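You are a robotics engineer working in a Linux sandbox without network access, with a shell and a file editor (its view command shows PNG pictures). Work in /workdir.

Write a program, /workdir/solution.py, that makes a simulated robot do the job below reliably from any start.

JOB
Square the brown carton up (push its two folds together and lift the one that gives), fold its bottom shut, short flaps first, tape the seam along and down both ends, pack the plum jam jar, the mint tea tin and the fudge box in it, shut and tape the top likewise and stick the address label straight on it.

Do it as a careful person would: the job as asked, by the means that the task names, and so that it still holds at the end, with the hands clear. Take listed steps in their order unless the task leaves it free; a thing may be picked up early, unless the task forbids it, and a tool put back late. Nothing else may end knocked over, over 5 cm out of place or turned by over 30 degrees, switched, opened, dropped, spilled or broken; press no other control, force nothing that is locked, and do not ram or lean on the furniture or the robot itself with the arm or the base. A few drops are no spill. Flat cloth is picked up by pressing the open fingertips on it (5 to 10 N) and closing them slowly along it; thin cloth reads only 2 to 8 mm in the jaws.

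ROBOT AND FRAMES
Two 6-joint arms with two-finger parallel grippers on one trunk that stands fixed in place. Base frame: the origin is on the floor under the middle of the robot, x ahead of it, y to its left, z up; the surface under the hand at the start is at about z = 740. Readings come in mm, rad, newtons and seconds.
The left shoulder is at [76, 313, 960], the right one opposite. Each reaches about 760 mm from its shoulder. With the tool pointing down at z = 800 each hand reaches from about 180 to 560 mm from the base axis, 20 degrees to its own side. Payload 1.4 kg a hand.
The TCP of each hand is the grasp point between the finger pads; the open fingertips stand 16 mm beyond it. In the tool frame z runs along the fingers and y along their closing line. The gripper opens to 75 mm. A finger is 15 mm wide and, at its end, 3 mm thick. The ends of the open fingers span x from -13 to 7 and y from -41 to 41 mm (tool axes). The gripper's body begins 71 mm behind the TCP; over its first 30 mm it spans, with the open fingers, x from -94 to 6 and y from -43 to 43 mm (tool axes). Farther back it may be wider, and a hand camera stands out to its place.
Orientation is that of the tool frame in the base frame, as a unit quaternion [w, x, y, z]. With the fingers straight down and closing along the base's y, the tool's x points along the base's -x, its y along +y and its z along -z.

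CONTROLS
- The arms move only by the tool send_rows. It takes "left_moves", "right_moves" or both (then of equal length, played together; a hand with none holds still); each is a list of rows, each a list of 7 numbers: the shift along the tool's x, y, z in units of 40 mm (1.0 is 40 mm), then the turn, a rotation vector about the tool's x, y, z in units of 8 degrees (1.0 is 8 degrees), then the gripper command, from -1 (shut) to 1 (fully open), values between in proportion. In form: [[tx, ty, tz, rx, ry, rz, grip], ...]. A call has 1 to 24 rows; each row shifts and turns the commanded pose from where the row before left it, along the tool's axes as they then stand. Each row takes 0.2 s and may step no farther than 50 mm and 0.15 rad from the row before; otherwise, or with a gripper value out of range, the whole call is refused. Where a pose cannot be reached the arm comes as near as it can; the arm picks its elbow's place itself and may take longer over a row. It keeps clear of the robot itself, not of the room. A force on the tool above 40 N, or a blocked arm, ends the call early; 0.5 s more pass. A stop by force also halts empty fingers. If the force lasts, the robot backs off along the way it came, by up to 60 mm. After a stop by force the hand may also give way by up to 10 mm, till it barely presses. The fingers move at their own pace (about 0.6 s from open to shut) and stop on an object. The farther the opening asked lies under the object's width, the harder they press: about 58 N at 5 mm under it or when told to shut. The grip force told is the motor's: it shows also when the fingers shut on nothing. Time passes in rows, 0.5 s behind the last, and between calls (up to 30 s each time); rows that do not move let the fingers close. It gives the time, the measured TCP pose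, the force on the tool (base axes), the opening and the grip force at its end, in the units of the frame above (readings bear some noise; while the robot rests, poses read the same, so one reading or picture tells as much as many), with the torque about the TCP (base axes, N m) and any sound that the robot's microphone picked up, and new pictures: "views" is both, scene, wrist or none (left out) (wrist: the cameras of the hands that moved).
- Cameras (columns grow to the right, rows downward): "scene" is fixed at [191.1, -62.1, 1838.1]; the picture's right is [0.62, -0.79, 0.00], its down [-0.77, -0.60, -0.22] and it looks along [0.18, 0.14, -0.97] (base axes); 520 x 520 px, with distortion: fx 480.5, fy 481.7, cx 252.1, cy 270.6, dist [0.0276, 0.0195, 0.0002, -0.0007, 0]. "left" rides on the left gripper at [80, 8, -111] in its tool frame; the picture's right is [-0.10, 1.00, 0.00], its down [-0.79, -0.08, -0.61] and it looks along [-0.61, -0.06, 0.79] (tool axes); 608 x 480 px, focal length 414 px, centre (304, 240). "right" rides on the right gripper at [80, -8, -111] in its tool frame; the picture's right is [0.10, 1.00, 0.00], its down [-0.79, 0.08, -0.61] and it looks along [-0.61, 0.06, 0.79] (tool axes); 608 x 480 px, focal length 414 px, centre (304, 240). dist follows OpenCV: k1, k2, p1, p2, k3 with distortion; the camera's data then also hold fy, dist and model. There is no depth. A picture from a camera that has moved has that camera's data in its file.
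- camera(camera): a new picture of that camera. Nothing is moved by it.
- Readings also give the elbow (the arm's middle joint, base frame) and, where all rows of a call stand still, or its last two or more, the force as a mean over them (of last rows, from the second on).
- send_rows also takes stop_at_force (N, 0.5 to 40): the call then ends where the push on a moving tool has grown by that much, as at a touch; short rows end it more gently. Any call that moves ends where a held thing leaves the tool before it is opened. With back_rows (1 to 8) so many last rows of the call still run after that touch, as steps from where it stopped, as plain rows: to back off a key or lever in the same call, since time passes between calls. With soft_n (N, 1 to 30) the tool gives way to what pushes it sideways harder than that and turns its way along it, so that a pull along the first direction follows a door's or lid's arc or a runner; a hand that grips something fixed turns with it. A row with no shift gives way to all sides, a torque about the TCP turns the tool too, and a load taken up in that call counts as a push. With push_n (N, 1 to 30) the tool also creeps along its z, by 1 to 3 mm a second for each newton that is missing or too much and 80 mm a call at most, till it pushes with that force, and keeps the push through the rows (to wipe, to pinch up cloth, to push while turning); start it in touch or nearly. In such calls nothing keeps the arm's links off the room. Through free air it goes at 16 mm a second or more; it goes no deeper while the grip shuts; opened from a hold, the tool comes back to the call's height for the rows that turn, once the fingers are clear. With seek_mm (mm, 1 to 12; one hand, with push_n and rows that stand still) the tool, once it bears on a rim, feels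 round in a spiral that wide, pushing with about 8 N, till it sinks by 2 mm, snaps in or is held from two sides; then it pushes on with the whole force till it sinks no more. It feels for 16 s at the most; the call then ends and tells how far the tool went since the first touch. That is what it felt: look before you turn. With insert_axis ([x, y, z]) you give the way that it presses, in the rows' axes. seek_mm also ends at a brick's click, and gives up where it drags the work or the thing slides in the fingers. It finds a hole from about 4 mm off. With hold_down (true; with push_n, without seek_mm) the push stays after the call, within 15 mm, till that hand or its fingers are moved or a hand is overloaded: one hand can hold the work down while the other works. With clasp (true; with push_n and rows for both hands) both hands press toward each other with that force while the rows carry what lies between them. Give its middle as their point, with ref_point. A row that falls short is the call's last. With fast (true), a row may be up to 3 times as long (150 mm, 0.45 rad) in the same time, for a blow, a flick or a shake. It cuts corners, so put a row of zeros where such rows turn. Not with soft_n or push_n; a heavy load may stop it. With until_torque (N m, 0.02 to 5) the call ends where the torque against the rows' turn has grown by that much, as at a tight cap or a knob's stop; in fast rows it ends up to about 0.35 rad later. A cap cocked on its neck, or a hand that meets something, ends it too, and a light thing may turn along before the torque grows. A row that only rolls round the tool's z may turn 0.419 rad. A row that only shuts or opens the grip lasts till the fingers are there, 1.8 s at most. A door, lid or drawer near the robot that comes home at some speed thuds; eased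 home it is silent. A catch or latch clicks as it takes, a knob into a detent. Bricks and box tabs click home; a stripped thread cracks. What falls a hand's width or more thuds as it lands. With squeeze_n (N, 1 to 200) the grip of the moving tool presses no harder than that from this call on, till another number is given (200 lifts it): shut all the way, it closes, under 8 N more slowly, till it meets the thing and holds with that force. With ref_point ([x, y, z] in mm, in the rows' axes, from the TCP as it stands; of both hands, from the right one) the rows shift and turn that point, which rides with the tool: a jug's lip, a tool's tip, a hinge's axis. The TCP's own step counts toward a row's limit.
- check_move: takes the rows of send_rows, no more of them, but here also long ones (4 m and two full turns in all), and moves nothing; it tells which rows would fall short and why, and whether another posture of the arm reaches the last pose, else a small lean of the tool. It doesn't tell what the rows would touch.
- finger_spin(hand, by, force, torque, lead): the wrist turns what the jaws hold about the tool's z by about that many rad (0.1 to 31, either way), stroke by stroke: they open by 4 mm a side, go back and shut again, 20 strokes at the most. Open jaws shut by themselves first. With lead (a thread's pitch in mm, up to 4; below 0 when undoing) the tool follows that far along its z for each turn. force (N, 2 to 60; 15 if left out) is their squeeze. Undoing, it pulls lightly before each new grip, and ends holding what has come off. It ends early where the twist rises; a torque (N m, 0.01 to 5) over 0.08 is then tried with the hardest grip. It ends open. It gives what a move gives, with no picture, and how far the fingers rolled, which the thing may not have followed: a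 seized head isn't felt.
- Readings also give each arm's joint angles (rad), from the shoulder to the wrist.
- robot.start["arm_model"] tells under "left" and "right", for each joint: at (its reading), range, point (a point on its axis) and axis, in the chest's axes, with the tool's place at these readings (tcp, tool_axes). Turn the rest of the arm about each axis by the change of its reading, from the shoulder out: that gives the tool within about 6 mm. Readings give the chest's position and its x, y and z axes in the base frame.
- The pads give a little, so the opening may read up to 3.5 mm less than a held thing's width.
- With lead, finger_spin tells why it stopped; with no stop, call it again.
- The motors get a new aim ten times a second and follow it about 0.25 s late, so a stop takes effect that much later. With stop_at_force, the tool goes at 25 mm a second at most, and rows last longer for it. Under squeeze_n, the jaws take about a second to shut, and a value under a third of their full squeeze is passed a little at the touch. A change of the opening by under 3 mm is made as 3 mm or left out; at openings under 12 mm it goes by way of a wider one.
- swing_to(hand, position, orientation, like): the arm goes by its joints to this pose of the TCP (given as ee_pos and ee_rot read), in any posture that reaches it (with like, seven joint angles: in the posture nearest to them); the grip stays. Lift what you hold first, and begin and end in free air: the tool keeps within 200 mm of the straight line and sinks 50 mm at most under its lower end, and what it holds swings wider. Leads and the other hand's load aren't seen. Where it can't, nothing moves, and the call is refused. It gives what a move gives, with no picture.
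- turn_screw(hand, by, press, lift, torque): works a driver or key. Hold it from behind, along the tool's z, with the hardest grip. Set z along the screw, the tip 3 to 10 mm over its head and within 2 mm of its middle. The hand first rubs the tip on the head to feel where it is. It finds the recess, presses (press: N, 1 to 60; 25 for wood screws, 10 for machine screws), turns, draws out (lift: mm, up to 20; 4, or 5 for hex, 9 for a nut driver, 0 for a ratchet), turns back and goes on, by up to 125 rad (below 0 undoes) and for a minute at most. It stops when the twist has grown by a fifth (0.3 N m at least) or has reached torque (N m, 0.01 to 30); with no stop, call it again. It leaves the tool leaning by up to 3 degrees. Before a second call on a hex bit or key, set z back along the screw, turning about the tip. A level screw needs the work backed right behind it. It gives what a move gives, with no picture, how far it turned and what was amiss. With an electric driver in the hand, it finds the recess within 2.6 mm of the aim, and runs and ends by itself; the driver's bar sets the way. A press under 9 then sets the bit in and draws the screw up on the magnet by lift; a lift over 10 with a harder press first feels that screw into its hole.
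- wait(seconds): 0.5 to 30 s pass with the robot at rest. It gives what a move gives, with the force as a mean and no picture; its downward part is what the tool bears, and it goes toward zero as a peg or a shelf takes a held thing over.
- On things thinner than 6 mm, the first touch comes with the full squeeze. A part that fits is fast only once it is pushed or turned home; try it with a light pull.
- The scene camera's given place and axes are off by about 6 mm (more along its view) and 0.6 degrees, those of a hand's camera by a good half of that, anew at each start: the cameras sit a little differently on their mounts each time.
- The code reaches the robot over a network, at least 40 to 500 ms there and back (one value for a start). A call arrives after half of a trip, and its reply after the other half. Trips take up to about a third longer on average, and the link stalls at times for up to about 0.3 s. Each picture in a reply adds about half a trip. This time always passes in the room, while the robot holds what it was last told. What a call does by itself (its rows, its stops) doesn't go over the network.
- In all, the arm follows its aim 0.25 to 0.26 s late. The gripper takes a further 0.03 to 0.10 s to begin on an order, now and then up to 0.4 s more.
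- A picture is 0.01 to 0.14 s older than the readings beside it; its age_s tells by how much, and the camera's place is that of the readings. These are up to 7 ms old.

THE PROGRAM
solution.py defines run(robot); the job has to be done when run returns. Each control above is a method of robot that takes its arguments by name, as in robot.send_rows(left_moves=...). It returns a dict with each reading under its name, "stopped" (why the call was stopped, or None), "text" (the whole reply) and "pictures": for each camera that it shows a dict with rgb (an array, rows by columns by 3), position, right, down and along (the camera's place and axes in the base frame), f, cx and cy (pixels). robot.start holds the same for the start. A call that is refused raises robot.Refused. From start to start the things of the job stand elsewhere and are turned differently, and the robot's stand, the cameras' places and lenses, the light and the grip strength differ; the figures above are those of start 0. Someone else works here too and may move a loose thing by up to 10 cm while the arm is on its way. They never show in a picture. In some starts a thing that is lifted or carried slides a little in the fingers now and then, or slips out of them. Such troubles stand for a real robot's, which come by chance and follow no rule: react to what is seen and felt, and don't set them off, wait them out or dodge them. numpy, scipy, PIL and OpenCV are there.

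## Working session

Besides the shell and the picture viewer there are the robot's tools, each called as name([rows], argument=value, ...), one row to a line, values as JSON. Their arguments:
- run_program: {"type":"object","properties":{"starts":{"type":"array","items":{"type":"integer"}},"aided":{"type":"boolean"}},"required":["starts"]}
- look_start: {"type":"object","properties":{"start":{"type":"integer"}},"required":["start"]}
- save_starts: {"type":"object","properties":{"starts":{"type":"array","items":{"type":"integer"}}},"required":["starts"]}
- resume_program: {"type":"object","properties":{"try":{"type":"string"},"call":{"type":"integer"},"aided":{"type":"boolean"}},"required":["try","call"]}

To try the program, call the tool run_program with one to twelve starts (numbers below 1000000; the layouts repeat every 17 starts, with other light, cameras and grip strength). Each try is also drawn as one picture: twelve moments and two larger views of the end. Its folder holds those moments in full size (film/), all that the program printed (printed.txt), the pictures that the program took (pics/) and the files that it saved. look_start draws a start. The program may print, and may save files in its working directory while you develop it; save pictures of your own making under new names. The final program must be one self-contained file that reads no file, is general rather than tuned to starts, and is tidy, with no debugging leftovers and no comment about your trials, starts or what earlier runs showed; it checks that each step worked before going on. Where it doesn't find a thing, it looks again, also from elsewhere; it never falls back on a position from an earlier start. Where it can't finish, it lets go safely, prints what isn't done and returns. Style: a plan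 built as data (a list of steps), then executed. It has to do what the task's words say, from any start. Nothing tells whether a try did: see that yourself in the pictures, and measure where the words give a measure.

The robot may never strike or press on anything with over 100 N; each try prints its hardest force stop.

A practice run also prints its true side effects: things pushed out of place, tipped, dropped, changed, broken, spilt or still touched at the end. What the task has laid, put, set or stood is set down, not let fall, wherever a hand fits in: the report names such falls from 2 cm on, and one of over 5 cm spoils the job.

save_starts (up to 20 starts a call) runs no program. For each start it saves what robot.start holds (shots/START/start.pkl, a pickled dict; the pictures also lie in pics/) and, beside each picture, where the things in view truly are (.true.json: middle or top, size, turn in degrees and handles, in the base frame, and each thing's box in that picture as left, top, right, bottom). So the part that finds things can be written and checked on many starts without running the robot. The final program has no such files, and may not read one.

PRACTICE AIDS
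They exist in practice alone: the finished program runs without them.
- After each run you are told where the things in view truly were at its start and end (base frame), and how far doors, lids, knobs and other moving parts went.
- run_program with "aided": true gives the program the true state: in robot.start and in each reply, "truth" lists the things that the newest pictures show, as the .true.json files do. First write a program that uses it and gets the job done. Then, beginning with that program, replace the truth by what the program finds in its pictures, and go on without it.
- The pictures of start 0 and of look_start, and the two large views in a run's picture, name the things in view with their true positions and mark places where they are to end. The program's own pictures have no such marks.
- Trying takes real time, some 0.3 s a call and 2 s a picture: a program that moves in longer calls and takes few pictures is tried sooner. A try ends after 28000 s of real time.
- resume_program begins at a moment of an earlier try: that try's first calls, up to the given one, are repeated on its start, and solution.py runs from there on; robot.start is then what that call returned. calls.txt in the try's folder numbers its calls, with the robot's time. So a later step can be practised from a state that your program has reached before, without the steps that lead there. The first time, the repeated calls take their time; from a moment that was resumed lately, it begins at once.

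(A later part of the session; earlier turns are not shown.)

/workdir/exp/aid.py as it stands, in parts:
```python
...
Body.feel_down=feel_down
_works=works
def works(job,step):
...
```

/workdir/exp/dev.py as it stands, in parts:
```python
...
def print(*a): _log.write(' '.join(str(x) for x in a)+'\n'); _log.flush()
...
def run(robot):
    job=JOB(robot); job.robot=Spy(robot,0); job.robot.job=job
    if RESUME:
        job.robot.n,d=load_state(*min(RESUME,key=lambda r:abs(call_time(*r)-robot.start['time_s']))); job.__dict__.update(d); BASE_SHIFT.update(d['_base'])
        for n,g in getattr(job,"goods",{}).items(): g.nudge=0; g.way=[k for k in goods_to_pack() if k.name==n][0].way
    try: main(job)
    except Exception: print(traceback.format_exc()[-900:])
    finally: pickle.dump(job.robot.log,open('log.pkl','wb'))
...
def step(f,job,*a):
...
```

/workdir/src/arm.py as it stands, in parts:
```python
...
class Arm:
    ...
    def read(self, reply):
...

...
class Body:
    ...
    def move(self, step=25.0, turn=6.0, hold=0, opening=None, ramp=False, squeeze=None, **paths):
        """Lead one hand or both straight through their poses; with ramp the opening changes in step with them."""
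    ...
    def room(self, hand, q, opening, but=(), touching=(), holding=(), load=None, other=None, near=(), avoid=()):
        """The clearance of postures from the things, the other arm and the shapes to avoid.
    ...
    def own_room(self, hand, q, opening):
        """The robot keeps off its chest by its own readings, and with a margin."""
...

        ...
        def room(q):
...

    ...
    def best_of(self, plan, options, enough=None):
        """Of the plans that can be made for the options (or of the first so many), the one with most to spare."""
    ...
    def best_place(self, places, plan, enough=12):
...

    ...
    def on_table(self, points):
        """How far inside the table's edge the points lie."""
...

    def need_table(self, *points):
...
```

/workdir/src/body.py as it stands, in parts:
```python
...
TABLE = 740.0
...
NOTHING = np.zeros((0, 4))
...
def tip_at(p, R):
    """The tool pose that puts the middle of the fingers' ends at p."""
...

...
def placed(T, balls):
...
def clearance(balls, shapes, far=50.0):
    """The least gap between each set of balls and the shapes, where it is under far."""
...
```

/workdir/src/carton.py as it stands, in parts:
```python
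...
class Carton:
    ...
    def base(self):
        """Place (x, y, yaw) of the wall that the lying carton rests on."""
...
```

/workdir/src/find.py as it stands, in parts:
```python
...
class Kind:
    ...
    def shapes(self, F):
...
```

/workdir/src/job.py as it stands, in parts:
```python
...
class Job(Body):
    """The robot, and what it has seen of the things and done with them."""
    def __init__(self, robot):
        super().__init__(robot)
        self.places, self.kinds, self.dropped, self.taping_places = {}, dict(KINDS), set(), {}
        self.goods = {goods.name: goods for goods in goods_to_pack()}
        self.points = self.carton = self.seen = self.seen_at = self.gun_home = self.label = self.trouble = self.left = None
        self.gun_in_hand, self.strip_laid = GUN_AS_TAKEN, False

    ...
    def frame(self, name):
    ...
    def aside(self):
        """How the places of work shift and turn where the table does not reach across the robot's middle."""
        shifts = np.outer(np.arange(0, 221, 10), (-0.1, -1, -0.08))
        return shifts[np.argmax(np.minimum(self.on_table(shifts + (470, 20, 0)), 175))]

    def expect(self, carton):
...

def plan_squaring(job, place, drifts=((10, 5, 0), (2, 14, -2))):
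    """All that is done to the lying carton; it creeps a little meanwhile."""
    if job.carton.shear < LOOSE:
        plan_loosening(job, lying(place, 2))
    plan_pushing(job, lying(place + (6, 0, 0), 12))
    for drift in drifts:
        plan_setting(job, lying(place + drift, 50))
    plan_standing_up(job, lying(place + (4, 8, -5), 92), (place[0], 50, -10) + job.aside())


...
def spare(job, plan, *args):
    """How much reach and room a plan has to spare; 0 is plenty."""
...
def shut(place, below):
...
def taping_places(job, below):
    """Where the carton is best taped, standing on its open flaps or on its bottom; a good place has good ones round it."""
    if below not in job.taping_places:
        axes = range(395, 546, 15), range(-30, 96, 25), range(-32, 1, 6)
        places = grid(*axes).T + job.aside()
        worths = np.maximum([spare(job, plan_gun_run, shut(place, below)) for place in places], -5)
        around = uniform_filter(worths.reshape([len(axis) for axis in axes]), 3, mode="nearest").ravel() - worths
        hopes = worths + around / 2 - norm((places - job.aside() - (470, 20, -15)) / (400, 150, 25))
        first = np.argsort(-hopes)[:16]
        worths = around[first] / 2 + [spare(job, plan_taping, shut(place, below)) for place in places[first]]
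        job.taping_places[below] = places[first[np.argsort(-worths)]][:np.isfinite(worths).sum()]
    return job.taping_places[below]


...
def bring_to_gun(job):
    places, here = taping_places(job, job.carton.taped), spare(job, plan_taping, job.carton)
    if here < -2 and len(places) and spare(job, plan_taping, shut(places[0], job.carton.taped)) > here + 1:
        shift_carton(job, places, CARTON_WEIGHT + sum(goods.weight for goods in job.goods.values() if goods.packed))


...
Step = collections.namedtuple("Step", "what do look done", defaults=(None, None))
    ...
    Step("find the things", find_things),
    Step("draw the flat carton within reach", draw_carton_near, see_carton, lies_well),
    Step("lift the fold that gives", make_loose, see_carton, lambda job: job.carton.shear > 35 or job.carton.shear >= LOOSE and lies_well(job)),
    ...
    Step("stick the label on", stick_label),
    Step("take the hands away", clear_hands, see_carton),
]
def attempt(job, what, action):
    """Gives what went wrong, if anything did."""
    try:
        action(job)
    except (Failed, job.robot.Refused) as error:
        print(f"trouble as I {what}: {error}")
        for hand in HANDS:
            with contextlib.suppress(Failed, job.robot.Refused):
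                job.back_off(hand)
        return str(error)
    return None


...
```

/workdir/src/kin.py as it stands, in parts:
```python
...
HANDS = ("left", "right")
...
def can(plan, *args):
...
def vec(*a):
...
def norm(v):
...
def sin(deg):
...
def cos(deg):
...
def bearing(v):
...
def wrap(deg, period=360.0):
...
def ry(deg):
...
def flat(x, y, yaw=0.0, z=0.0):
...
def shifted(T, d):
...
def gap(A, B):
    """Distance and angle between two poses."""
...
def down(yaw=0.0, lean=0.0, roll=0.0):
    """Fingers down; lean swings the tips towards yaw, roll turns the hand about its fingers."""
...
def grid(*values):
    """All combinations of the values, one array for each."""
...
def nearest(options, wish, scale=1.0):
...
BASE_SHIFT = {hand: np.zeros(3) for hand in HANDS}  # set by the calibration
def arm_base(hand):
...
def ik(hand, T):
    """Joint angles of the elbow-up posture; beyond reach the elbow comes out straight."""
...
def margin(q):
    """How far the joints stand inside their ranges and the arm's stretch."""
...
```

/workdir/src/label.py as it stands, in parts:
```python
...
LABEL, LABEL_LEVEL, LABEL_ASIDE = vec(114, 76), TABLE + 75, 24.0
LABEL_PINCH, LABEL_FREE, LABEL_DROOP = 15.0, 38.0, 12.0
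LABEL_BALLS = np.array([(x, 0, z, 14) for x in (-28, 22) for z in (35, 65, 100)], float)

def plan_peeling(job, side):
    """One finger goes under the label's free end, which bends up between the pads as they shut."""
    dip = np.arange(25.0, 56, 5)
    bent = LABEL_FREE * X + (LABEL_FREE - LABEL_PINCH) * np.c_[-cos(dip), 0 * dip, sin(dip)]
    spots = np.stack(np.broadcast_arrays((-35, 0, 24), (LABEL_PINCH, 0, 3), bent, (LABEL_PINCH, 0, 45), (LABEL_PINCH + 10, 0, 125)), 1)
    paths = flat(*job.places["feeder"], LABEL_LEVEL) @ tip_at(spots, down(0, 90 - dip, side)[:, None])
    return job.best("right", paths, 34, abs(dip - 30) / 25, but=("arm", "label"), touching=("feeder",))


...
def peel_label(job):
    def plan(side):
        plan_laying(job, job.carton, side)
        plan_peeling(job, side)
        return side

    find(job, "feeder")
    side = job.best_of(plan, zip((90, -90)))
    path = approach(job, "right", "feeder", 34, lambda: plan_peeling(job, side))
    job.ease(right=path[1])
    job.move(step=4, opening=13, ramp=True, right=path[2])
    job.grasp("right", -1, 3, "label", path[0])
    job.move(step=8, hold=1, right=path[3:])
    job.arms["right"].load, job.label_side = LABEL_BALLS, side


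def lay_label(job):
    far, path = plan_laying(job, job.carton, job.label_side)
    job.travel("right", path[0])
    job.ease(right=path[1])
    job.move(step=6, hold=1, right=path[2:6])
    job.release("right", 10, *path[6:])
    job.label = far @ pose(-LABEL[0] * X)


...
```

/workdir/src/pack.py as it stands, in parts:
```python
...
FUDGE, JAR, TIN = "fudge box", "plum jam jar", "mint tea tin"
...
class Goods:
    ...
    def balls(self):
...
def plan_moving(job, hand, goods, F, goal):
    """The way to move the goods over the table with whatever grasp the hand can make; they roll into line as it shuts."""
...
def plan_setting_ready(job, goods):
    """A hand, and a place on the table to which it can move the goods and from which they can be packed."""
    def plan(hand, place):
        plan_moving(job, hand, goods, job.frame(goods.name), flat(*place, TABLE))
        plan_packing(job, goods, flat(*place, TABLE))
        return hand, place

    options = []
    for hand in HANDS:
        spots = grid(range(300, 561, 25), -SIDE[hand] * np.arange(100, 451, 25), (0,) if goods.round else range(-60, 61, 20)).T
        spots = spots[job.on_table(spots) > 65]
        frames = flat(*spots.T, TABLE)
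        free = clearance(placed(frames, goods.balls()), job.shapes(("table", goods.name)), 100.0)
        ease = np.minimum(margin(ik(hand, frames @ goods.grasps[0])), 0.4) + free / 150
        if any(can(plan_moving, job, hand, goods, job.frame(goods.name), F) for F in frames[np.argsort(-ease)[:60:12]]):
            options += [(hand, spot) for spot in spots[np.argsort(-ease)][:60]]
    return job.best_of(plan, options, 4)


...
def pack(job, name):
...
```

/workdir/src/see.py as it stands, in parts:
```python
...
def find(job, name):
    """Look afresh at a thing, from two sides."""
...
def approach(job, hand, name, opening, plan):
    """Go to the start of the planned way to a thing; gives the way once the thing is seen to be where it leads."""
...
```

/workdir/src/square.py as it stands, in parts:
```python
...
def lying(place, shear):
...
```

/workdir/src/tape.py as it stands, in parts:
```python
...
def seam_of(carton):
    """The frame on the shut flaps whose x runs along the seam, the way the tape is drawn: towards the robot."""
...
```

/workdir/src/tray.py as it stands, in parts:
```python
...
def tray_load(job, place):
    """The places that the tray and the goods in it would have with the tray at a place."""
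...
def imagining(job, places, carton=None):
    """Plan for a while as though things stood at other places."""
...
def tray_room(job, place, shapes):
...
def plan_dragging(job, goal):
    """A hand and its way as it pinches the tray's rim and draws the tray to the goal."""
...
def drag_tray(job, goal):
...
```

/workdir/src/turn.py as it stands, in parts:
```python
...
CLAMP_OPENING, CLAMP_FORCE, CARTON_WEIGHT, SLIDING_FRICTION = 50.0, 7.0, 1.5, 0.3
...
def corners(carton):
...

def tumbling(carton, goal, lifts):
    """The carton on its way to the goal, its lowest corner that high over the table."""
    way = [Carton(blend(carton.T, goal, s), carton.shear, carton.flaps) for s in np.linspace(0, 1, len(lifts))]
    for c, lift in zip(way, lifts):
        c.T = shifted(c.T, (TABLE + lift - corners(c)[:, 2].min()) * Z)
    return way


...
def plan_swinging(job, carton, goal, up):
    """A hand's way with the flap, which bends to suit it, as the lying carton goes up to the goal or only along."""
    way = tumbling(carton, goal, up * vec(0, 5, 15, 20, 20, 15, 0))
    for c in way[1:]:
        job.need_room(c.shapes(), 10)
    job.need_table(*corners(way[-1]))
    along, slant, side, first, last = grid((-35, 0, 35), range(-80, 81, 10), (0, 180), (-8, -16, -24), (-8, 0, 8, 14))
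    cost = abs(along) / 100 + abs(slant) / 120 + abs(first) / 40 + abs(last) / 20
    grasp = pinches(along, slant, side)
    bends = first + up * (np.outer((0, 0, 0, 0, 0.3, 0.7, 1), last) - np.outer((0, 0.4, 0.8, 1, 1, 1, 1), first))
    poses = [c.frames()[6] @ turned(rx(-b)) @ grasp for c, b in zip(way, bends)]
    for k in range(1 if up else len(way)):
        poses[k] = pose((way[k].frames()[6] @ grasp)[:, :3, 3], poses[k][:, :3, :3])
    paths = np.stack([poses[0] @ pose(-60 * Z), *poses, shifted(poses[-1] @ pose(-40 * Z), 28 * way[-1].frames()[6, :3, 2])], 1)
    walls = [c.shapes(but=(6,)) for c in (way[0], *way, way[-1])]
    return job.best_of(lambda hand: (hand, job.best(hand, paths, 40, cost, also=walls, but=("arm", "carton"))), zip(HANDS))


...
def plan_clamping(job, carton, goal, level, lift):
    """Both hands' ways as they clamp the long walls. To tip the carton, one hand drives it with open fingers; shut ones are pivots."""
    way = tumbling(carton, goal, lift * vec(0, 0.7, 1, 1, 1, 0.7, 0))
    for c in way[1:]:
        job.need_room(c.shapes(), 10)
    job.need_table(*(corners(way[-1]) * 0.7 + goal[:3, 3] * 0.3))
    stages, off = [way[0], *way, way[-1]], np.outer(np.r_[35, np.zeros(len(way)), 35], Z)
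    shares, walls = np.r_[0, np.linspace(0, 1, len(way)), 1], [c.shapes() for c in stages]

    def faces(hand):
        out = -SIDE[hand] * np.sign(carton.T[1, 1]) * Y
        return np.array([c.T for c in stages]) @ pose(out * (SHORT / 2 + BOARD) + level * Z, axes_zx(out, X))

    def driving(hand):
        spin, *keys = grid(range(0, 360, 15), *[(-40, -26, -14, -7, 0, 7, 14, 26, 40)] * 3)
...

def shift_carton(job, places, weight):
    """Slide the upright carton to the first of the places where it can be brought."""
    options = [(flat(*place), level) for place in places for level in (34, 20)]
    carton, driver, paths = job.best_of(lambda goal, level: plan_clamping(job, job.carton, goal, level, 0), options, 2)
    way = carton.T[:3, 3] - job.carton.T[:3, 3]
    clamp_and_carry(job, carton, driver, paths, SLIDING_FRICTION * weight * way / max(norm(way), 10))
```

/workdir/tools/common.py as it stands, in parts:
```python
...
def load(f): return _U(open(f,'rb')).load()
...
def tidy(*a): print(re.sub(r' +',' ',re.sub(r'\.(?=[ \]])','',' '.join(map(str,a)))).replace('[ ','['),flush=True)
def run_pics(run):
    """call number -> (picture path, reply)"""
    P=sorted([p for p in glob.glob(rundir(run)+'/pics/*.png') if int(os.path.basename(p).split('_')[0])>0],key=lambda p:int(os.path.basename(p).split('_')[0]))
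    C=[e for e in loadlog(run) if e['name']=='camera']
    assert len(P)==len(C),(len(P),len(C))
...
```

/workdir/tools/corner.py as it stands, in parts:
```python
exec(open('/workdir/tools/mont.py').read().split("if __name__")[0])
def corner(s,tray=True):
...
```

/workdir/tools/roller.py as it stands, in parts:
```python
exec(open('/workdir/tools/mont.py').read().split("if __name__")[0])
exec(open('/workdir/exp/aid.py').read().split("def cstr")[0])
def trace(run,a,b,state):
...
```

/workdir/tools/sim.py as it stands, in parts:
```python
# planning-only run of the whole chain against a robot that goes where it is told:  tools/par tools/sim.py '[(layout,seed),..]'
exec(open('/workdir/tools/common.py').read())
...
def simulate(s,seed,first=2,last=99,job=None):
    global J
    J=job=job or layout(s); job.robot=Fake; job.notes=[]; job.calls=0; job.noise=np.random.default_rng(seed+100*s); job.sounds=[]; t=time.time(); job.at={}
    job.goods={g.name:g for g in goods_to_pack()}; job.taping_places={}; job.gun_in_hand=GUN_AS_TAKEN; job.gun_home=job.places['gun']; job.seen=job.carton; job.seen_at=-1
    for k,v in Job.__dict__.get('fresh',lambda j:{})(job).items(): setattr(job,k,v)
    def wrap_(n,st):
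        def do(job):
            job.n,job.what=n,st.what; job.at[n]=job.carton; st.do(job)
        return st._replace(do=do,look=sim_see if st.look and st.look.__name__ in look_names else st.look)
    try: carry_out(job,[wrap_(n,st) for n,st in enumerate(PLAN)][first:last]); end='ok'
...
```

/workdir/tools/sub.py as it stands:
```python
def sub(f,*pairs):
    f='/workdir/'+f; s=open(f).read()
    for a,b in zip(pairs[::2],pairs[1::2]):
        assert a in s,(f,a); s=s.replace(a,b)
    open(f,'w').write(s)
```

```bash
cd /workdir && python3 - <<'E'
exec(open('tools/sub.py').read().split("if __name__")[0])
sub('src/job.py','(-0.1, -1, -0.08))','(-0.1, -1, -0.11))','(470, 20, 0)), 175))','(470, 20, 0)), 150))',
'''        worths = np.maximum([spare(job, plan_gun_run, shut(place, below)) for place in places], -5)''',
'''        cartons = [shut(place, below) for place in places]
        worths = np.maximum([spare(job, plan_gun_run, c) if can(need_footing, job, c) else -5 for c in cartons], -5)''',
'''        worths = around[first] / 2 + [spare(job, plan_taping, shut(place, below)) for place in places[first]]''',
'''        worths = around[first] / 2 + [spare(job, plan_taping, cartons[k]) if worths[k] > -5 else -np.inf for k in first]''',
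'''def plan_squaring(''','''def work_zone(job):
    return lying(vec(450, 30, -10) + job.aside(), 2).shapes() + shut(vec(480, 20, -15) + job.aside(), True).shapes()


def tray_is_clear(job):
    return tray_room(job, job.places["tray"], work_zone(job)) > 20


def clear_tray_away(job):
    """A tray that stands where the carton is worked on is drawn aside, to where the goods can still be reached."""
    def plan(place):
        plan_dragging(job, place)
        job.worth += min(tray_room(job, place, zone), 90) / 30
        with imagining(job, tray_load(job, place)):
            for goods in job.goods.values():
                F = job.frame(goods.name)
                job.best_of(lambda hand: plan_moving(job, hand, goods, F, shifted(F, 90 * Z)), zip(HANDS), 1)

    if not tray_is_clear(job):
        find(job, "tray")
        zone = work_zone(job)
        job.tray_home = job.places["tray"] if job.tray_home is None else job.tray_home
        places = job.places["tray"] + grid(range(-100, 221, 20), range(-300, 301, 25), (-30, 0, 30)).T
        places = sorted(places, key=lambda place: min(norm((place - arm_base(hand))[:2]) for hand in HANDS))
        drag_tray(job, job.best_place((place for place in places if tray_room(job, place, zone) > 45), plan, 20))


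def tray_is_home(job):
    return job.tray_home is None or np.all(gap(flat(*job.tray_home), flat(*job.places["tray"])) < vec(25, 12)) or \\
        np.all(gap(flat(*job.tray_home), flat(*job.places["tray"] + (0, 0, 180))) < vec(25, 12))


def tray_can_go_home(job):
    return tray_is_home(job) or can(plan_dragging, job, job.tray_home)


def make_way_for_tray(job):
    def lets_tray_by(place):
        carton = shut(place, True)
        with imagining(job, {}, carton):
            return (can(job.need_room, carton.shapes(), 20) and tray_room(job, job.tray_home, carton.shapes()) > 25
                    and can(plan_dragging, job, job.tray_home))

    if not tray_can_go_home(job):
        here = vec(*job.carton.T[:2, 3], wrap(bearing(job.carton.T[:, 0]), 180))
        places = nearest(here + grid(range(-160, 41, 20), range(-160, 161, 20), range(-45, 46, 15)).T, here, (1, 1, 2))
        shift_carton(job, filter(lets_tray_by, places))


def put_tray_back(job):
    if not tray_is_home(job):
        drag_tray(job, job.tray_home)
        find(job, "tray")


def plan_squaring(''',
'''        shift_carton(job, places, CARTON_WEIGHT + sum(goods.weight for goods in job.goods.values() if goods.packed))''','''        shift_carton(job, places)''',
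'self.gun_home = self.label','self.gun_home = self.tray_home = self.label',
'''    Step("draw the flat''','''    Step("make room for the work", clear_tray_away, lambda job: job.tray_home is None or find(job, "tray"), tray_is_clear),
    Step("draw the flat''',
'''    Step("take the hands away"''','''    Step("make way for the tray", make_way_for_tray, see_carton, tray_can_go_home),
    Step("put the tray back", put_tray_back, None, tray_is_home),
    Step("take the hands away"''')
sub('src/turn.py','''def tumbling(''','''def need_footing(job, carton):
    """A corner of the carton may jut a little over the table's edge."""
    job.need_table(*(corners(carton) * 0.75 + carton.T[:3, 3] * 0.25))


def tumbling(''','    job.need_table(*corners(way[-1]))\n','    need_footing(job, way[-1])\n','    job.need_table(*(corners(way[-1]) * 0.7 + goal[:3, 3] * 0.3))\n','    need_footing(job, way[-1])\n',
'def shift_carton(job, places, weight):','def shift_carton(job, places):',
'    options = [(flat(*place), level) for place in places for level in (34, 20)]\n','    options = ((flat(*place), level) for place in places for level in (34, 20))\n    weight = CARTON_WEIGHT + sum(goods.weight for goods in job.goods.values() if goods.packed)\n')
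sub('tools/sim.py',"job.gun_home=job.places['gun'];","job.gun_home=job.places['gun']; job.tray_home=getattr(job,'tray_home',None);")
sub('exp/dev.py',"job.__dict__.update(d);","job.__dict__.update(d); job.tray_home=d.get('tray_home');")
E
cat > /tmp/c.py <<'E'
exec(open('/workdir/tools/sim.py').read().split("if __name__")[0])
exec('def corner'+open('/workdir/tools/corner.py').read().split('def corner')[1])
TRIES=2
_w=works
def works(job,step):
    t=time.time(); job.worth=0; ok=_w(job,step); c=job.carton
    tidy(job.n,step.what[:22],ok,f'{time.time()-t:.0f}s w{job.worth:.1f}',c.base().round() if abs(c.T[2,1])>.5 else np.r_[c.T[:2,3],wrap(bearing(c.T[:,1])-90,180)].round(),job.places['tray'].round() if 'r' in step.what[:6] or 'tray' in step.what else '',*job.notes); job.notes.clear()
    if ok:
        d=dict(job.__dict__); d.pop('kinds'); pickle.dump((d,dict(BASE_SHIFT)),open(f'/tmp/cs_{s}_{job.n+1}.pkl','wb'))
    return ok
s=int(sys.argv[1]); job=corner(s); first=int(sys.argv[2]) if len(sys.argv)>2 else 2
if first>2:
    d,b=pickle.load(open(f'/tmp/cs_{s}_{first}.pkl','rb')); job.__dict__.update(d); BASE_SHIFT.update(b)
    Job.fresh=lambda j:{k:d[k] for k in('goods','gun_home','gun_in_hand')}
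simulate(s,0,first,int(sys.argv[3]) if len(sys.argv)>3 else 99,job=job)
E
(timeout 570 python3 /tmp/c.py 11 > /tmp/o1 2>&1 & timeout 570 python3 /tmp/c.py 13 > /tmp/o2 2>&1; wait); tail -n 40 /tmp/o1 /tmp/o2 | cut -c1-200
```

```text
==> /tmp/o1 <==
2 make room for the work True 5s w-10.5 [261 -185 -21] [677 -391 128]
Traceback (most recent call last):
  File "/tmp/c.py", line 15, in <module>
    simulate(s,0,first,int(sys.argv[3]) if len(sys.argv)>3 else 99,job=job)
    ~~~~~~~~^^^^^^^^^^^^^^^^^^^^^^^^^^^^^^^^^^^^^^^^^^^^^^^^^^^^^^^^^^^^^^^
  File "<string>", line 67, in simulate
  File "<string>", line 3113, in carry_out
  File "/tmp/c.py", line 9, in works
    d=dict(job.__dict__); d.pop('kinds'); pickle.dump((d,dict(BASE_SHIFT)),open(f'/tmp/cs_{s}_{job.n+1}.pkl','wb'))
                                          ~~~~~~~~~~~^^^^^^^^^^^^^^^^^^^^^^^^^^^^^^^^^^^^^^^^^^^^^^^^^^^^^^^^^^^^^^
AttributeError: Can't get local object 'simulate.<locals>.wrap_.<locals>.do'

==> /tmp/o2 <==
2 make room for the work True 9s w-5.5 [246 -187 -41] [659 -371 -49]
Traceback (most recent call last):
  File "/tmp/c.py", line 15, in <module>
    simulate(s,0,first,int(sys.argv[3]) if len(sys.argv)>3 else 99,job=job)
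    ~~~~~~~~^^^^^^^^^^^^^^^^^^^^^^^^^^^^^^^^^^^^^^^^^^^^^^^^^^^^^^^^^^^^^^^
  File "<string>", line 67, in simulate
  File "<string>", line 3113, in carry_out
  File "/tmp/c.py", line 9, in works
    d=dict(job.__dict__); d.pop('kinds'); pickle.dump((d,dict(BASE_SHIFT)),open(f'/tmp/cs_{s}_{job.n+1}.pkl','wb'))
                                          ~~~~~~~~~~~^^^^^^^^^^^^^^^^^^^^^^^^^^^^^^^^^^^^^^^^^^^^^^^^^^^^^^^^^^^^^^
AttributeError: Can't get local object 'simulate.<locals>.wrap_.<locals>.do'
```

```bash
cd /workdir && python3 - <<'E'
exec(open('tools/sub.py').read().split("if __name__")[0])
sub('src/job.py','''        job.worth += min(tray_room(job, place, zone), 90) / 30
        with imagining(job, tray_load(job, place)):''','''        load = tray_load(job, place)
        job.worth += min(tray_room(job, place, zone), tray_room(job, place, job.shapes(("table", *load))), 80) / 20
        with imagining(job, load):''')
E
sed -i "s/d.pop('kinds');/d.pop('kinds'); d.pop('left'); d['views']=[];/" /tmp/c.py; cp /tmp/c.py tools/csim.py
(timeout 570 python3 /tmp/c.py 11 > /tmp/o1 2>&1 & timeout 570 python3 /tmp/c.py 13 > /tmp/o2 2>&1; wait); tail -n 40 /tmp/o1 /tmp/o2 | cut -c1-200
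```

```text
==> /tmp/o1 <==
2 make room for the work True 5s w-9.5 [261 -185 -21] [677 -366 128]
3 draw the flat carton w False 7s w-2.6 [442 -88 -13] [677 -366 128]
3 draw the flat carton w True 7s w-3.1 [436 -90 -19] [677 -366 128]
4 lift the fold that giv True 0s w-1.7 [441 -90 -18] 
5 push the folds togethe True 0s w-0.6 [442 -85 -20] 
6 set the carton square True 0s w-0.9 [438 -82 -21] 
7 stand the carton botto True 13s w-3.6 [458 -112 -28] 
8 fold the bottom's near True 1s w-1.4 [457 -111 -29] 
9 crease the bottom's ne True 0s w-1.8 [457 -114 -28] [677 -366 128]
10 fold the bottom's far True 0s w-1.8 [460 -118 -27] 
11 fold the bottom's firs True 3s w-3.8 [457 -118 -26] 
12 fold the bottom's seco True 3s w-2.9 [459 -92 -26] 
13 bring the bottom withi True 1s w-5.4 [459 -92 -26] [677 -366 128]
14 tape the bottom True 1s w-9.8 [461 -94 -25] 
15 lay the tape gun down True 0s w0.0 [461 -94 -25] 
16 turn the carton on its True 17s w-46.4 [465 -93 -13] [677 -366 128]
17 turn the carton open e True 1s w-43.3 [455 -113 -43] [677 -366 128]
18 spread flaps that lean True 0s w0.0 [455 -113 -43] [677 -366 128]
Traceback (most recent call last):
  File "/tmp/c.py", line 15, in <module>
    simulate(s,0,first,int(sys.argv[3]) if len(sys.argv)>3 else 99,job=job)
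    ~~~~~~~~^^^^^^^^^^^^^^^^^^^^^^^^^^^^^^^^^^^^^^^^^^^^^^^^^^^^^^^^^^^^^^^
  File "<string>", line 67, in simulate
  File "<string>", line 3114, in carry_out
  File "/tmp/c.py", line 6, in works
    t=time.time(); job.worth=0; ok=_w(job,step); c=job.carton
                                   ~~^^^^^^^^^^
  File "<string>", line 3103, in works
  File "<string>", line 51, in attempt
  File "<string>", line 65, in do
  File "<string>", line 3077, in <lambda>
  File "<string>", line 2183, in pack
  File "<string>", line 2170, in take_goods
  File "<string>", line 34, in can
  File "<string>", line 2122, in plan_setting_ready
  File "<string>", line 441, in clearance
ValueError: zero-size array to reduction operation minimum which has no identity

==> /tmp/o2 <==
2 make room for the work True 9s w-4.9 [246 -187 -41] [659 -346 -49]
3 draw the flat carton w True 6s w-5.2 [440 -127 -20] [659 -346 -49]
4 lift the fold that giv True 0s w-2.4 [444 -132 -17] 
5 push the folds togethe True 0s w-0.9 [444 -125 -19] 
6 set the carton square True 0s w-1.1 [444 -123 -18] 
7 stand the carton botto True 13s w-5.7 [446 -143 -33] 
8 fold the bottom's near True 1s w-1.5 [446 -142 -33] 
9 crease the bottom's ne True 0s w-2.1 [444 -143 -33] [659 -346 -49]
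10 fold the bottom's far True 1s w-1.8 [446 -140 -34] 
11 fold the bottom's firs True 3s w-3.4 [446 -140 -34] 
12 fold the bottom's seco True 3s w-3.2 [446 -132 -33] 
13 bring the bottom withi True 1s w-6.4 [446 -132 -33] [659 -346 -49]
14 tape the bottom True 1s w-10.6 [444 -132 -32] 
15 lay the tape gun down True 0s w0.0 [444 -132 -32] 
16 turn the carton on its True 20s w-45.3 [461 -119 -15] [659 -346 -49]
17 turn the carton open e True 2s w-42.6 [425 -141 -41] [659 -346 -49]
18 spread flaps that lean True 0s w0.0 [425 -141 -41] [659 -346 -49]
Traceback (most recent call last):
  File "/tmp/c.py", line 15, in <module>
    simulate(s,0,first,int(sys.argv[3]) if len(sys.argv)>3 else 99,job=job)
    ~~~~~~~~^^^^^^^^^^^^^^^^^^^^^^^^^^^^^^^^^^^^^^^^^^^^^^^^^^^^^^^^^^^^^^^
  File "<string>", line 67, in simulate
  File "<string>", line 3114, in carry_out
  File "/tmp/c.py", line 6, in works
    t=time.time(); job.worth=0; ok=_w(job,step); c=job.carton
                                   ~~^^^^^^^^^^
  File "<string>", line 3103, in works
  File "<string>", line 51, in attempt
  File "<string>", line 65, in do
  File "<string>", line 3077, in <lambda>
  File "<string>", line 2183, in pack
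  File "<string>", line 2170, in take_goods
  File "<string>", line 34, in can
  File "<string>", line 2122, in plan_setting_ready
  File "<string>", line 441, in clearance
ValueError: zero-size array to reduction operation minimum which has no identity
```

```bash
cd /workdir && python3 - <<'E'
exec(open('tools/sub.py').read().split("if __name__")[0])
sub('src/pack.py','''        spots = spots[job.on_table(spots) > 65]
        frames = flat(*spots.T, TABLE)
        free = clearance(placed(frames, goods.balls()), job.shapes(("table", goods.name)), 100.0)
        ease = np.minimum(margin(ik(hand, frames @ goods.grasps[0])), 0.4) + free / 150
        if any(can(plan_moving, job, hand, goods, job.frame(goods.name), F) for F in frames[np.argsort(-ease)[:60:12]]):
            options += [(hand, spot) for spot in spots[np.argsort(-ease)][:60]]''','''        frames = flat(*spots.T, TABLE)
        free = clearance(placed(frames, goods.balls()), job.shapes(("table", goods.name)), 100.0)
        ease = np.minimum(margin(ik(hand, frames @ goods.grasps[0])), 0.4) + free / 150
        best = [k for k in np.argsort(-ease) if job.on_table(spots[[k]]) > 65][:60]
        if any(can(plan_moving, job, hand, goods, job.frame(goods.name), F) for F in frames[best[::12]]):
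            options += [(hand, spot) for spot in spots[best]]''')
E
(timeout 570 python3 /tmp/c.py 11 19 > /tmp/o1 2>&1 & timeout 570 python3 /tmp/c.py 13 19 > /tmp/o2 2>&1; wait); tail -n 20 /tmp/o1 /tmp/o2 | cut -c1-200
```

```text
==> /tmp/o1 <==
19 pack the fudge box True 2s w-33.5 [454 -112 -42] 
20 pack the plum jam jar True 0s w-9.4 [454 -112 -42] 
21 pack the mint tea tin True 0s w-16.3 [453 -111 -43] 
22 fold the top's near sh True 1s w-0.7 [454 -112 -42] 
23 crease the top's near True 0s w-1.2 [455 -112 -42] [677 -366 128]
24 fold the top's far sho True 1s w-1.3 [452 -111 -41] 
25 fold the top's first l True 3s w-3.3 [450 -110 -41] 
26 fold the top's second True 4s w-3.5 [450 -108 -41] 
27 bring the top within t True 15s w-6.6 [450 -108 -41] [677 -366 128]
28 tape the top True 1s w-9.1 [452 -108 -42] 
29 lay the tape gun down True 0s w0.0 [452 -108 -42] 
30 put the tape gun back True 0s w-2.0 [452 -108 -42] 
31 stick the label on False 0s w-0.6 [452 -108 -42] 31:!stick_label>peel_label no room or reach for the hands
31 stick the label on False 0s w-0.6 [452 -108 -42] 31:!stick_label>peel_label no room or reach for the hands
L11/0 FAILED 31 28s at [452 -108 -42] 

==> /tmp/o2 <==
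19 pack the fudge box True 2s w-15.3 [424 -143 -41] 
20 pack the plum jam jar True 1s w-8.7 [424 -142 -40] 
21 pack the mint tea tin True 0s w-12.9 [425 -142 -40] 
22 fold the top's near sh True 1s w-0.8 [425 -140 -40] 
23 crease the top's near True 0s w-1.0 [427 -138 -41] [659 -346 -49]
24 fold the top's far sho True 1s w-1.0 [430 -141 -41] 
25 fold the top's first l True 3s w-3.2 [429 -141 -41] 
26 fold the top's second True 4s w-2.5 [427 -144 -41] 
27 bring the top within t True 13s w-7.7 [427 -144 -41] [659 -346 -49]
28 tape the top True 1s w-10.0 [427 -143 -42] 
29 lay the tape gun down True 0s w0.0 [427 -143 -42] 
30 put the tape gun back True 0s w-1.9 [427 -143 -42] 
31 stick the label on False 0s w-0.6 [427 -143 -42] 31:!stick_label>peel_label no room or reach for the hands
31 stick the label on False 0s w-0.6 [427 -143 -42] 31:!stick_label>peel_label no room or reach for the hands
L13/0 FAILED 31 26s at [427 -143 -42] 
```

```bash
cd /workdir && python3 - <<'E'
exec(open('tools/sub.py').read().split("if __name__")[0])
s=open('src/label.py').read()
a=s.index('def plan_peeling'); b=s.index('    job.ease(right=path[1])\n    job.move(step=4, opening=13')
s=s[:a]+'''def label_holds(dip, side, slant):
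    """The hand's attitudes with the label's end between its pads."""
    return (down(0, 90 - dip, side) @ ry(slant))[:, None]


def plan_peeling(job, *hold):
    """One finger goes under the label's free end, which bends up between the pads as they shut."""
    dip, back = grid(range(25, 61, 5), (35, 20))
    before = np.outer(-back, X) + 24 * Z
    astride = vec(LABEL_PINCH, 0, 3) + np.outer(np.maximum(dip - 35, 0), (0.1, 0, -0.2))
    bent = LABEL_FREE * X + (LABEL_FREE - LABEL_PINCH) * np.c_[-cos(dip), 0 * dip, sin(dip)]
    spots = np.stack(np.broadcast_arrays(before, astride, bent, (LABEL_PINCH, 0, 45), (LABEL_PINCH + 10, 0, 125)), 1)
    paths = flat(*job.places["feeder"], LABEL_LEVEL) @ tip_at(spots, label_holds(dip, *hold))
    return job.best("right", paths, 34, abs(dip - 30) / 25 + (35 - back) / 50, but=("arm", "label"), touching=("feeder",))


def plan_laying(job, carton, *hold):
    """The label's far edge touches first and sticks; then the fingers swing down round it."""
    def plan(turn, aside):
        far = seam_of(carton) @ flat(0, aside, turn) @ flat(-LABEL[0] / 2, 0, 180)
        dip = np.arange(30.0, 46, 5)
        slopes = np.outer(dip + LABEL_DROOP, (1, 1, 0.7, 0.45, 0.25, 0.12, 0.12, 0.12))
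        spots = (LABEL[0] - LABEL_PINCH) * np.stack([-cos(slopes), 0 * slopes, sin(slopes)], -1)
        spots += [45 * Z, 8 * Z, *np.zeros((4, 3)), (-22, 0, 3), (-50, 0, 25)]
        paths = far @ tip_at(spots, label_holds(dip, *hold))
        return far, job.best("right", paths, 10, abs(dip - 35) / 30, want=8, but=("arm", "label"), touching=("carton",), load=NOTHING)

    with contextlib.suppress(Failed):
        return job.best_of(plan, itertools.product((0, 180), (LABEL_ASIDE, -LABEL_ASIDE)))
    job.worth -= 3
    return job.best_of(plan, ((90, 0), (-90, 0)))


def peel_label(job):
    def plan(side, slant):
        plan_laying(job, job.carton, side, slant)
        plan_peeling(job, side, slant)
        job.worth -= abs(slant) / 8
        return side, slant

    find(job, "feeder")
    hold = job.best_of(plan, itertools.product((90, -90), range(-30, 31, 5)))
    path = approach(job, "right", "feeder", 34, lambda: plan_peeling(job, *hold))
'''+s[b:]
s=s.replace('job.label_side = LABEL_BALLS, side','job.label_hold = LABEL_BALLS, hold').replace('job.carton, job.label_side)','job.carton, *job.label_hold)')
open('src/label.py','w').write(s)
sub('src/job.py','self.tray_home = self.label =','self.tray_home = self.label = self.label_hold =')
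E
cat > /tmp/d.py <<'E'
exec(open('/workdir/tools/corner.py').read())
for s in (11,13):
    job=corner(s); d,b=pickle.load(open(f'/tmp/cs_{s}_31.pkl','rb')) if 0 else (None,None)
    job.expect(shut({11:vec(452,-108,-42),13:vec(427,-143,-42)}[s],True))
    for n in('tray',JAR,TIN,FUDGE): del job.things[n]
    for side in (90,-90):
        tidy(s,side,*[f'{sl}:{why(job,plan_peeling,side,sl)}/{why(job,plan_laying,job.carton,side,sl)}' for sl in range(-40,41,5)])
    for sl in (15,20,25,30):
        with contextlib.suppress(Failed):
            P=plan_peeling(job,-90,sl); tidy(sl,np.degrees(np.arcsin(-(P[0,:3,:3]@ry(-sl))[2,2])),margin(ik('right',P))*100,job.room('right',ik('right',P),34,but=("arm", "label"), touching=("feeder",)))
E
python3 /tmp/d.py
```

```text
11 90 -40: pee/ lay -35: pee/ lay -30: pee/ lay -25: pee/-2.1 -20: pee/-2.1 -15: pee/-1.9 -10: pee/-2.3 -5: pee/ lay 0: pee/-3.8 5: pee/-3.8 10: pee/-3.8 15: pee/-4.2 20: pee/-4.7 25: pee/-5.0 30: pee/ lay 35: pee/ lay 40: pee/ lay
11 -90 -40: pee/-4.7 -35: pee/-4.3 -30: pee/-3.9 -25: pee/-3.6 -20: pee/-3.3 -15: pee/-3.3 -10: pee/-3.2 -5: pee/-3.2 0: pee/-3.2 5: pee/-3.3 10: pee/-3.6 15: pee/-4.1 20: pee/-4.2 25: pee/-4.6 30: pee/ lay 35:-4.0/ lay 40: pee/ lay
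13 90 -40: pee/ lay -35: pee/ lay -30: pee/ lay -25: pee/-2.1 -20: pee/-2.1 -15: pee/-1.9 -10: pee/-2.3 -5: pee/ lay 0: pee/ lay 5: pee/ lay 10: pee/ lay 15: pee/-4.7 20: pee/-5.1 25: pee/-5.2 30: pee/ lay 35: pee/ lay 40: pee/ lay
13 -90 -40: pee/-4.9 -35: pee/-4.4 -30: pee/-3.9 -25: pee/-3.6 -20: pee/-3.3 -15: pee/-3.3 -10: pee/-3.2 -5: pee/-3.2 0: pee/-3.2 5: pee/-3.3 10:-3.1/-3.6 15:-2.5/-4.1 20:-2.2/-4.2 25:-2.1/-4.6 30: pee/ lay 35: pee/ lay 40: pee/ lay
15 60.00000000000001 [39.1 53.2 56.4 52.3 40 ] [8 24 33 37 50]
20 60.00000000000001 [39.7 53.1 56.1 52.2 32.1] [12 26.1 36.3 40 50 ]
25 60.00000000000001 [40.6 53.2 56.2 52.4 24.1] [17 24.1 34.1 44 50 ]
```

```bash
cd /workdir && cat > /tmp/d.py <<'E'
exec(open('/workdir/tools/corner.py').read())
s=11; job=corner(s); F=flat(*job.places["feeder"], LABEL_LEVEL)
for aside in (0,-15,15):
  for dip in (50,60,70):
    for sl in (10,20,30):
        d=np.array([dip]); spots=np.array([(-20,0,24),(17,0,-1),(26,0,19),(15,0,45),(25,0,125),(60,0,100)])+aside*Y
        P=(F@tip_at(spots,label_holds(d,-90,sl)))[0]; q=ik('right',P); a=job.arms['right']
        m=margin(q-a.offset); r=job.room('right',q,34,but=("arm", "label"), touching=("feeder",))
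        if m[:3].min()>0.05 and r[:3].min()>-12: tidy(aside,dip,sl,(m*100).round(),r.round(),job.own_room('right',q,34).round())
job.expect(shut(vec(452,-108,-42),True))
for n in('tray',JAR,TIN,FUDGE): del job.things[n]
for sl in (20,25,30,35):
  for turn in (0,180,90,-90):
    far = seam_of(job.carton) @ flat(0, 0, turn) @ flat(-LABEL[0] / 2, 0, 180)
    dip = np.arange(30.0, 61, 5)
    slopes = np.outer(dip + LABEL_DROOP, (1, 1, 0.7, 0.45, 0.25, 0.12, 0.12, 0.12))
    spots = (LABEL[0] - LABEL_PINCH) * np.stack([-cos(slopes), 0 * slopes, sin(slopes)], -1)
    spots += [45 * Z, 8 * Z, *np.zeros((4, 3)), (-22, 0, 3), (-50, 0, 25)]
    q=ik('right',far @ tip_at(spots, label_holds(dip, -90,sl))); m=margin(q-a.offset).min(1)
    if m.max()>0: tidy(sl,turn,round(bearing(far[:,0])),(m*100).round(),job.room('right',q,10,but=("arm", "label"), touching=("carton",)).min(1).round())
E
python3 /tmp/d.py
```

```text
0 50 30 [24 39 42 38 24 43] [-11 7 21 21 50 50] [-11 17 24 21 50 50]
0 60 20 [30 46 49 45 36 55] [-7 12 20 26 50 50] [-7 12 20 26 50 50]
0 60 30 [32 46 49 45 22 39] [-4 12 27 31 50 50] [-4 22 29 31 50 50]
0 70 10 [42 53 58 58 42 58] [-4 10 24 28 50 50] [-4 10 24 28 50 50]
0 70 20 [41 55 58 54 30 46] [0 19 31 32 50 50] [0 19 31 32 50 50]
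0 70 30 [40 53 56 49 18 32] [5 17 33 36 50 50] [5 28 38 36 50 50]
-15 50 30 [24 37 40 36 21 40] [-3 2 20 29 50 50] [-3 26 33 29 50 50]
-15 60 10 [28 45 48 44 48 61] [-4 12 20 28 50 50] [-4 12 20 28 50 50]
-15 60 20 [29 43 47 43 34 52] [-1 21 29 33 50 50] [-1 21 29 33 50 50]
-15 60 30 [31 44 47 43 20 36] [5 7 26 39 50 50] [5 31 38 39 50 50]
-15 70 10 [40 56 59 55 41 57] [3 19 32 37 50 50] [3 19 32 37 50 50]
-15 70 20 [39 52 56 52 29 44] [9 25 39 41 50 50] [9 28 39 41 50 50]
-15 70 30 [39 51 54 46 16 29] [14 13 32 45 50 50] [14 37 47 45 50 50]
15 60 30 [33 48 51 47 24 42] [-9 12 20 23 50 50] [-9 12 20 23 50 50]
15 70 10 [45 48 53 58 42 59] [-10 1 15 20 50 50] [-10 1 15 20 50 50]
15 70 20 [43 58 61 57 32 48] [-8 9 22 24 50 50] [-8 9 22 24 50 50]
15 70 30 [42 56 59 52 20 35] [-4 19 29 27 50 50] [-4 19 29 27 50 50]
20 90 48 [46 53 61 68 64 50 34] [1 3 1 3 4 3 3]
25 90 48 [42 49 57 64 53 39 23] [0 2 2 2 1 1 2]
30 90 48 [39 46 53 52 39 26 10] [-4 -4 -3 -0 1 -0 -1]
35 90 48 [36 43 48 36 24 11 -7] [-9 -8 -5 -2 -2 -2 -3]
```

```bash
cd /workdir && python3 - <<'E'
exec(open('tools/sub.py').read().split("if __name__")[0])
sub('src/label.py','''    dip, back = grid(range(25, 61, 5), (35, 20))
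    before = np.outer(-back, X) + 24 * Z''','''    dip, back = grid(range(25, 66, 5), (35, 20, 6))
    before = np.c_[-back, 0 * back, np.minimum(back + 10, 24)]''')
E
cat > /tmp/d.py <<'E'
exec(open('/workdir/tools/corner.py').read())
for s in (11,13):
    job=corner(s)
    for sl in (0,5,10,15,20,25):
        with contextlib.suppress(Failed):
            P=plan_peeling(job,-90,sl); tidy(s,sl,why(job,plan_peeling,-90,sl),np.degrees(np.arcsin(-(P[0,:3,:3]@ry(-sl))[2,2])).round(),job.room('right',ik('right',P),34,but=("arm", "label"), touching=("feeder",)).round())
E
python3 /tmp/d.py; (timeout 400 python3 /tmp/c.py 11 31 > /tmp/o1 2>&1 & timeout 400 python3 /tmp/c.py 13 31 > /tmp/o2 2>&1; wait); tail -n 20 /tmp/o1 /tmp/o2 | cut -c1-200
```

```text
11 20 -3.8 65.0 [1 16 27 30 50]
11 25 -3.4 65.0 [5 21 31 32 50]
13 0 -4.0 65.0 [0 11 22 27 50]
13 5 -3.3 65.0 [5 16 28 31 50]
13 10 -2.5 65.0 [11 22 33 34 50]
13 15 -2.1 65.0 [16 26 39 38 50]
13 20 -1.6 30.0 [10 10 18 24 50]
13 25 -1.4 35.0 [16 20 25 30 50]
==> /tmp/o1 <==
31 stick the label on True 1s w-17.1 [452 -108 -42] 
32 make way for the tray True 1s w-6.7 [391 -127 -72] [677 -366 128]
33 put the tray back True 0s w-8.0 [391 -127 -72] [597 -116 98]
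34 take the hands away True 0s w-0.5 [391 -127 -72] 
L11/0 ok 2s 

==> /tmp/o2 <==
31 stick the label on True 1s w-13.2 [427 -143 -42] 
32 make way for the tray True 1s w-5.7 [326 -185 -57] [659 -346 -49]
33 put the tray back True 0s w-6.1 [326 -185 -57] [539 -121 -49]
34 take the hands away True 0s w-0.8 [325 -184 -56] 
L13/0 ok 2s 
```

```bash
cd /workdir && python3 - <<'E'
exec(open('tools/sub.py').read().split("if __name__")[0])
sub('src/label.py','''def label_holds(dip, side, slant):
    """The hand's attitudes with the label's end between its pads."""
    return (down(0, 90 - dip, side) @ ry(slant))[:, None]''','''def holding_label(spots, dip, side, slant, aside):
    """Ways of the hand that has the label's end between its pads, one for each dip."""
    return tip_at(spots + aside * Y, (down(0, 90 - dip, side) @ ry(slant))[:, None])''',
'LABEL_LEVEL) @ tip_at(spots, label_holds(dip, *hold))','LABEL_LEVEL) @ holding_label(spots, dip, *hold)',
'far @ tip_at(spots, label_holds(dip, *hold))','far @ holding_label(spots, dip, *hold)',
'''    def plan(side, slant):
        plan_laying(job, job.carton, side, slant)
        plan_peeling(job, side, slant)
        job.worth -= abs(slant) / 8
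        return side, slant
''','''    def plan(side, slant, aside):
        plan_peeling(job, side, slant, aside)
        plan_laying(job, job.carton, side, slant, aside)
        job.worth -= abs(slant) / 12 + abs(aside) / 15
        return side, slant, aside
''','range(-30, 31, 5)))','range(-30, 31, 5), (0, -15, 15)))')
sub('src/job.py','''    except (Failed, job.robot.Refused) as error:
        print(f"trouble''','''    except (Failed, job.robot.Refused, ValueError) as error:
        print(f"trouble''')
sub('exp/aid.py','''_works=works''','''_peel=lay_label
def lay_label(job):
    print('     hold',job.label_hold); _peel(job)
_works=works''')
E
(timeout 400 python3 /tmp/c.py 11 31 > /tmp/o1 2>&1 & timeout 400 python3 /tmp/c.py 13 31 > /tmp/o2 2>&1; wait); tail -qn 5 /tmp/o1 /tmp/o2 | cut -c1-200; tools/b exp/all.py; cat tools/par
(timeout 3000 python3 tools/sim.py '[0,1,2,3,4,5,6,7,8,9,10,12,14,15,16]' > /tmp/sim.txt 2>&1 &)
```

```text
31 stick the label on True 1s w-16.3 [452 -108 -42] 
32 make way for the tray True 1s w-6.7 [391 -127 -72] [677 -366 128]
33 put the tray back True 0s w-8.0 [391 -127 -72] [597 -116 98]
34 take the hands away True 0s w-0.5 [391 -127 -72] 
L11/0 ok 2s 
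31 stick the label on True 1s w-11.7 [427 -143 -42] 
32 make way for the tray True 1s w-5.7 [326 -185 -57] [659 -346 -49]
33 put the tray back True 0s w-6.1 [326 -185 -57] [539 -121 -49]
34 take the hands away True 0s w-0.8 [325 -184 -56] 
L13/0 ok 2s 
#!/bin/bash
# tools/par script.py 'list'  : runs the script on two halves of the list (S)
export OMP_NUM_THREADS=1; cd /workdir; A=$(mktemp); B=$(mktemp)
python3 $1 "list($2)[::2]" > $A 2>&1 & python3 $1 "list($2)[1::2]" > $B 2>&1; wait; cat $A $B; rm $A $B
```

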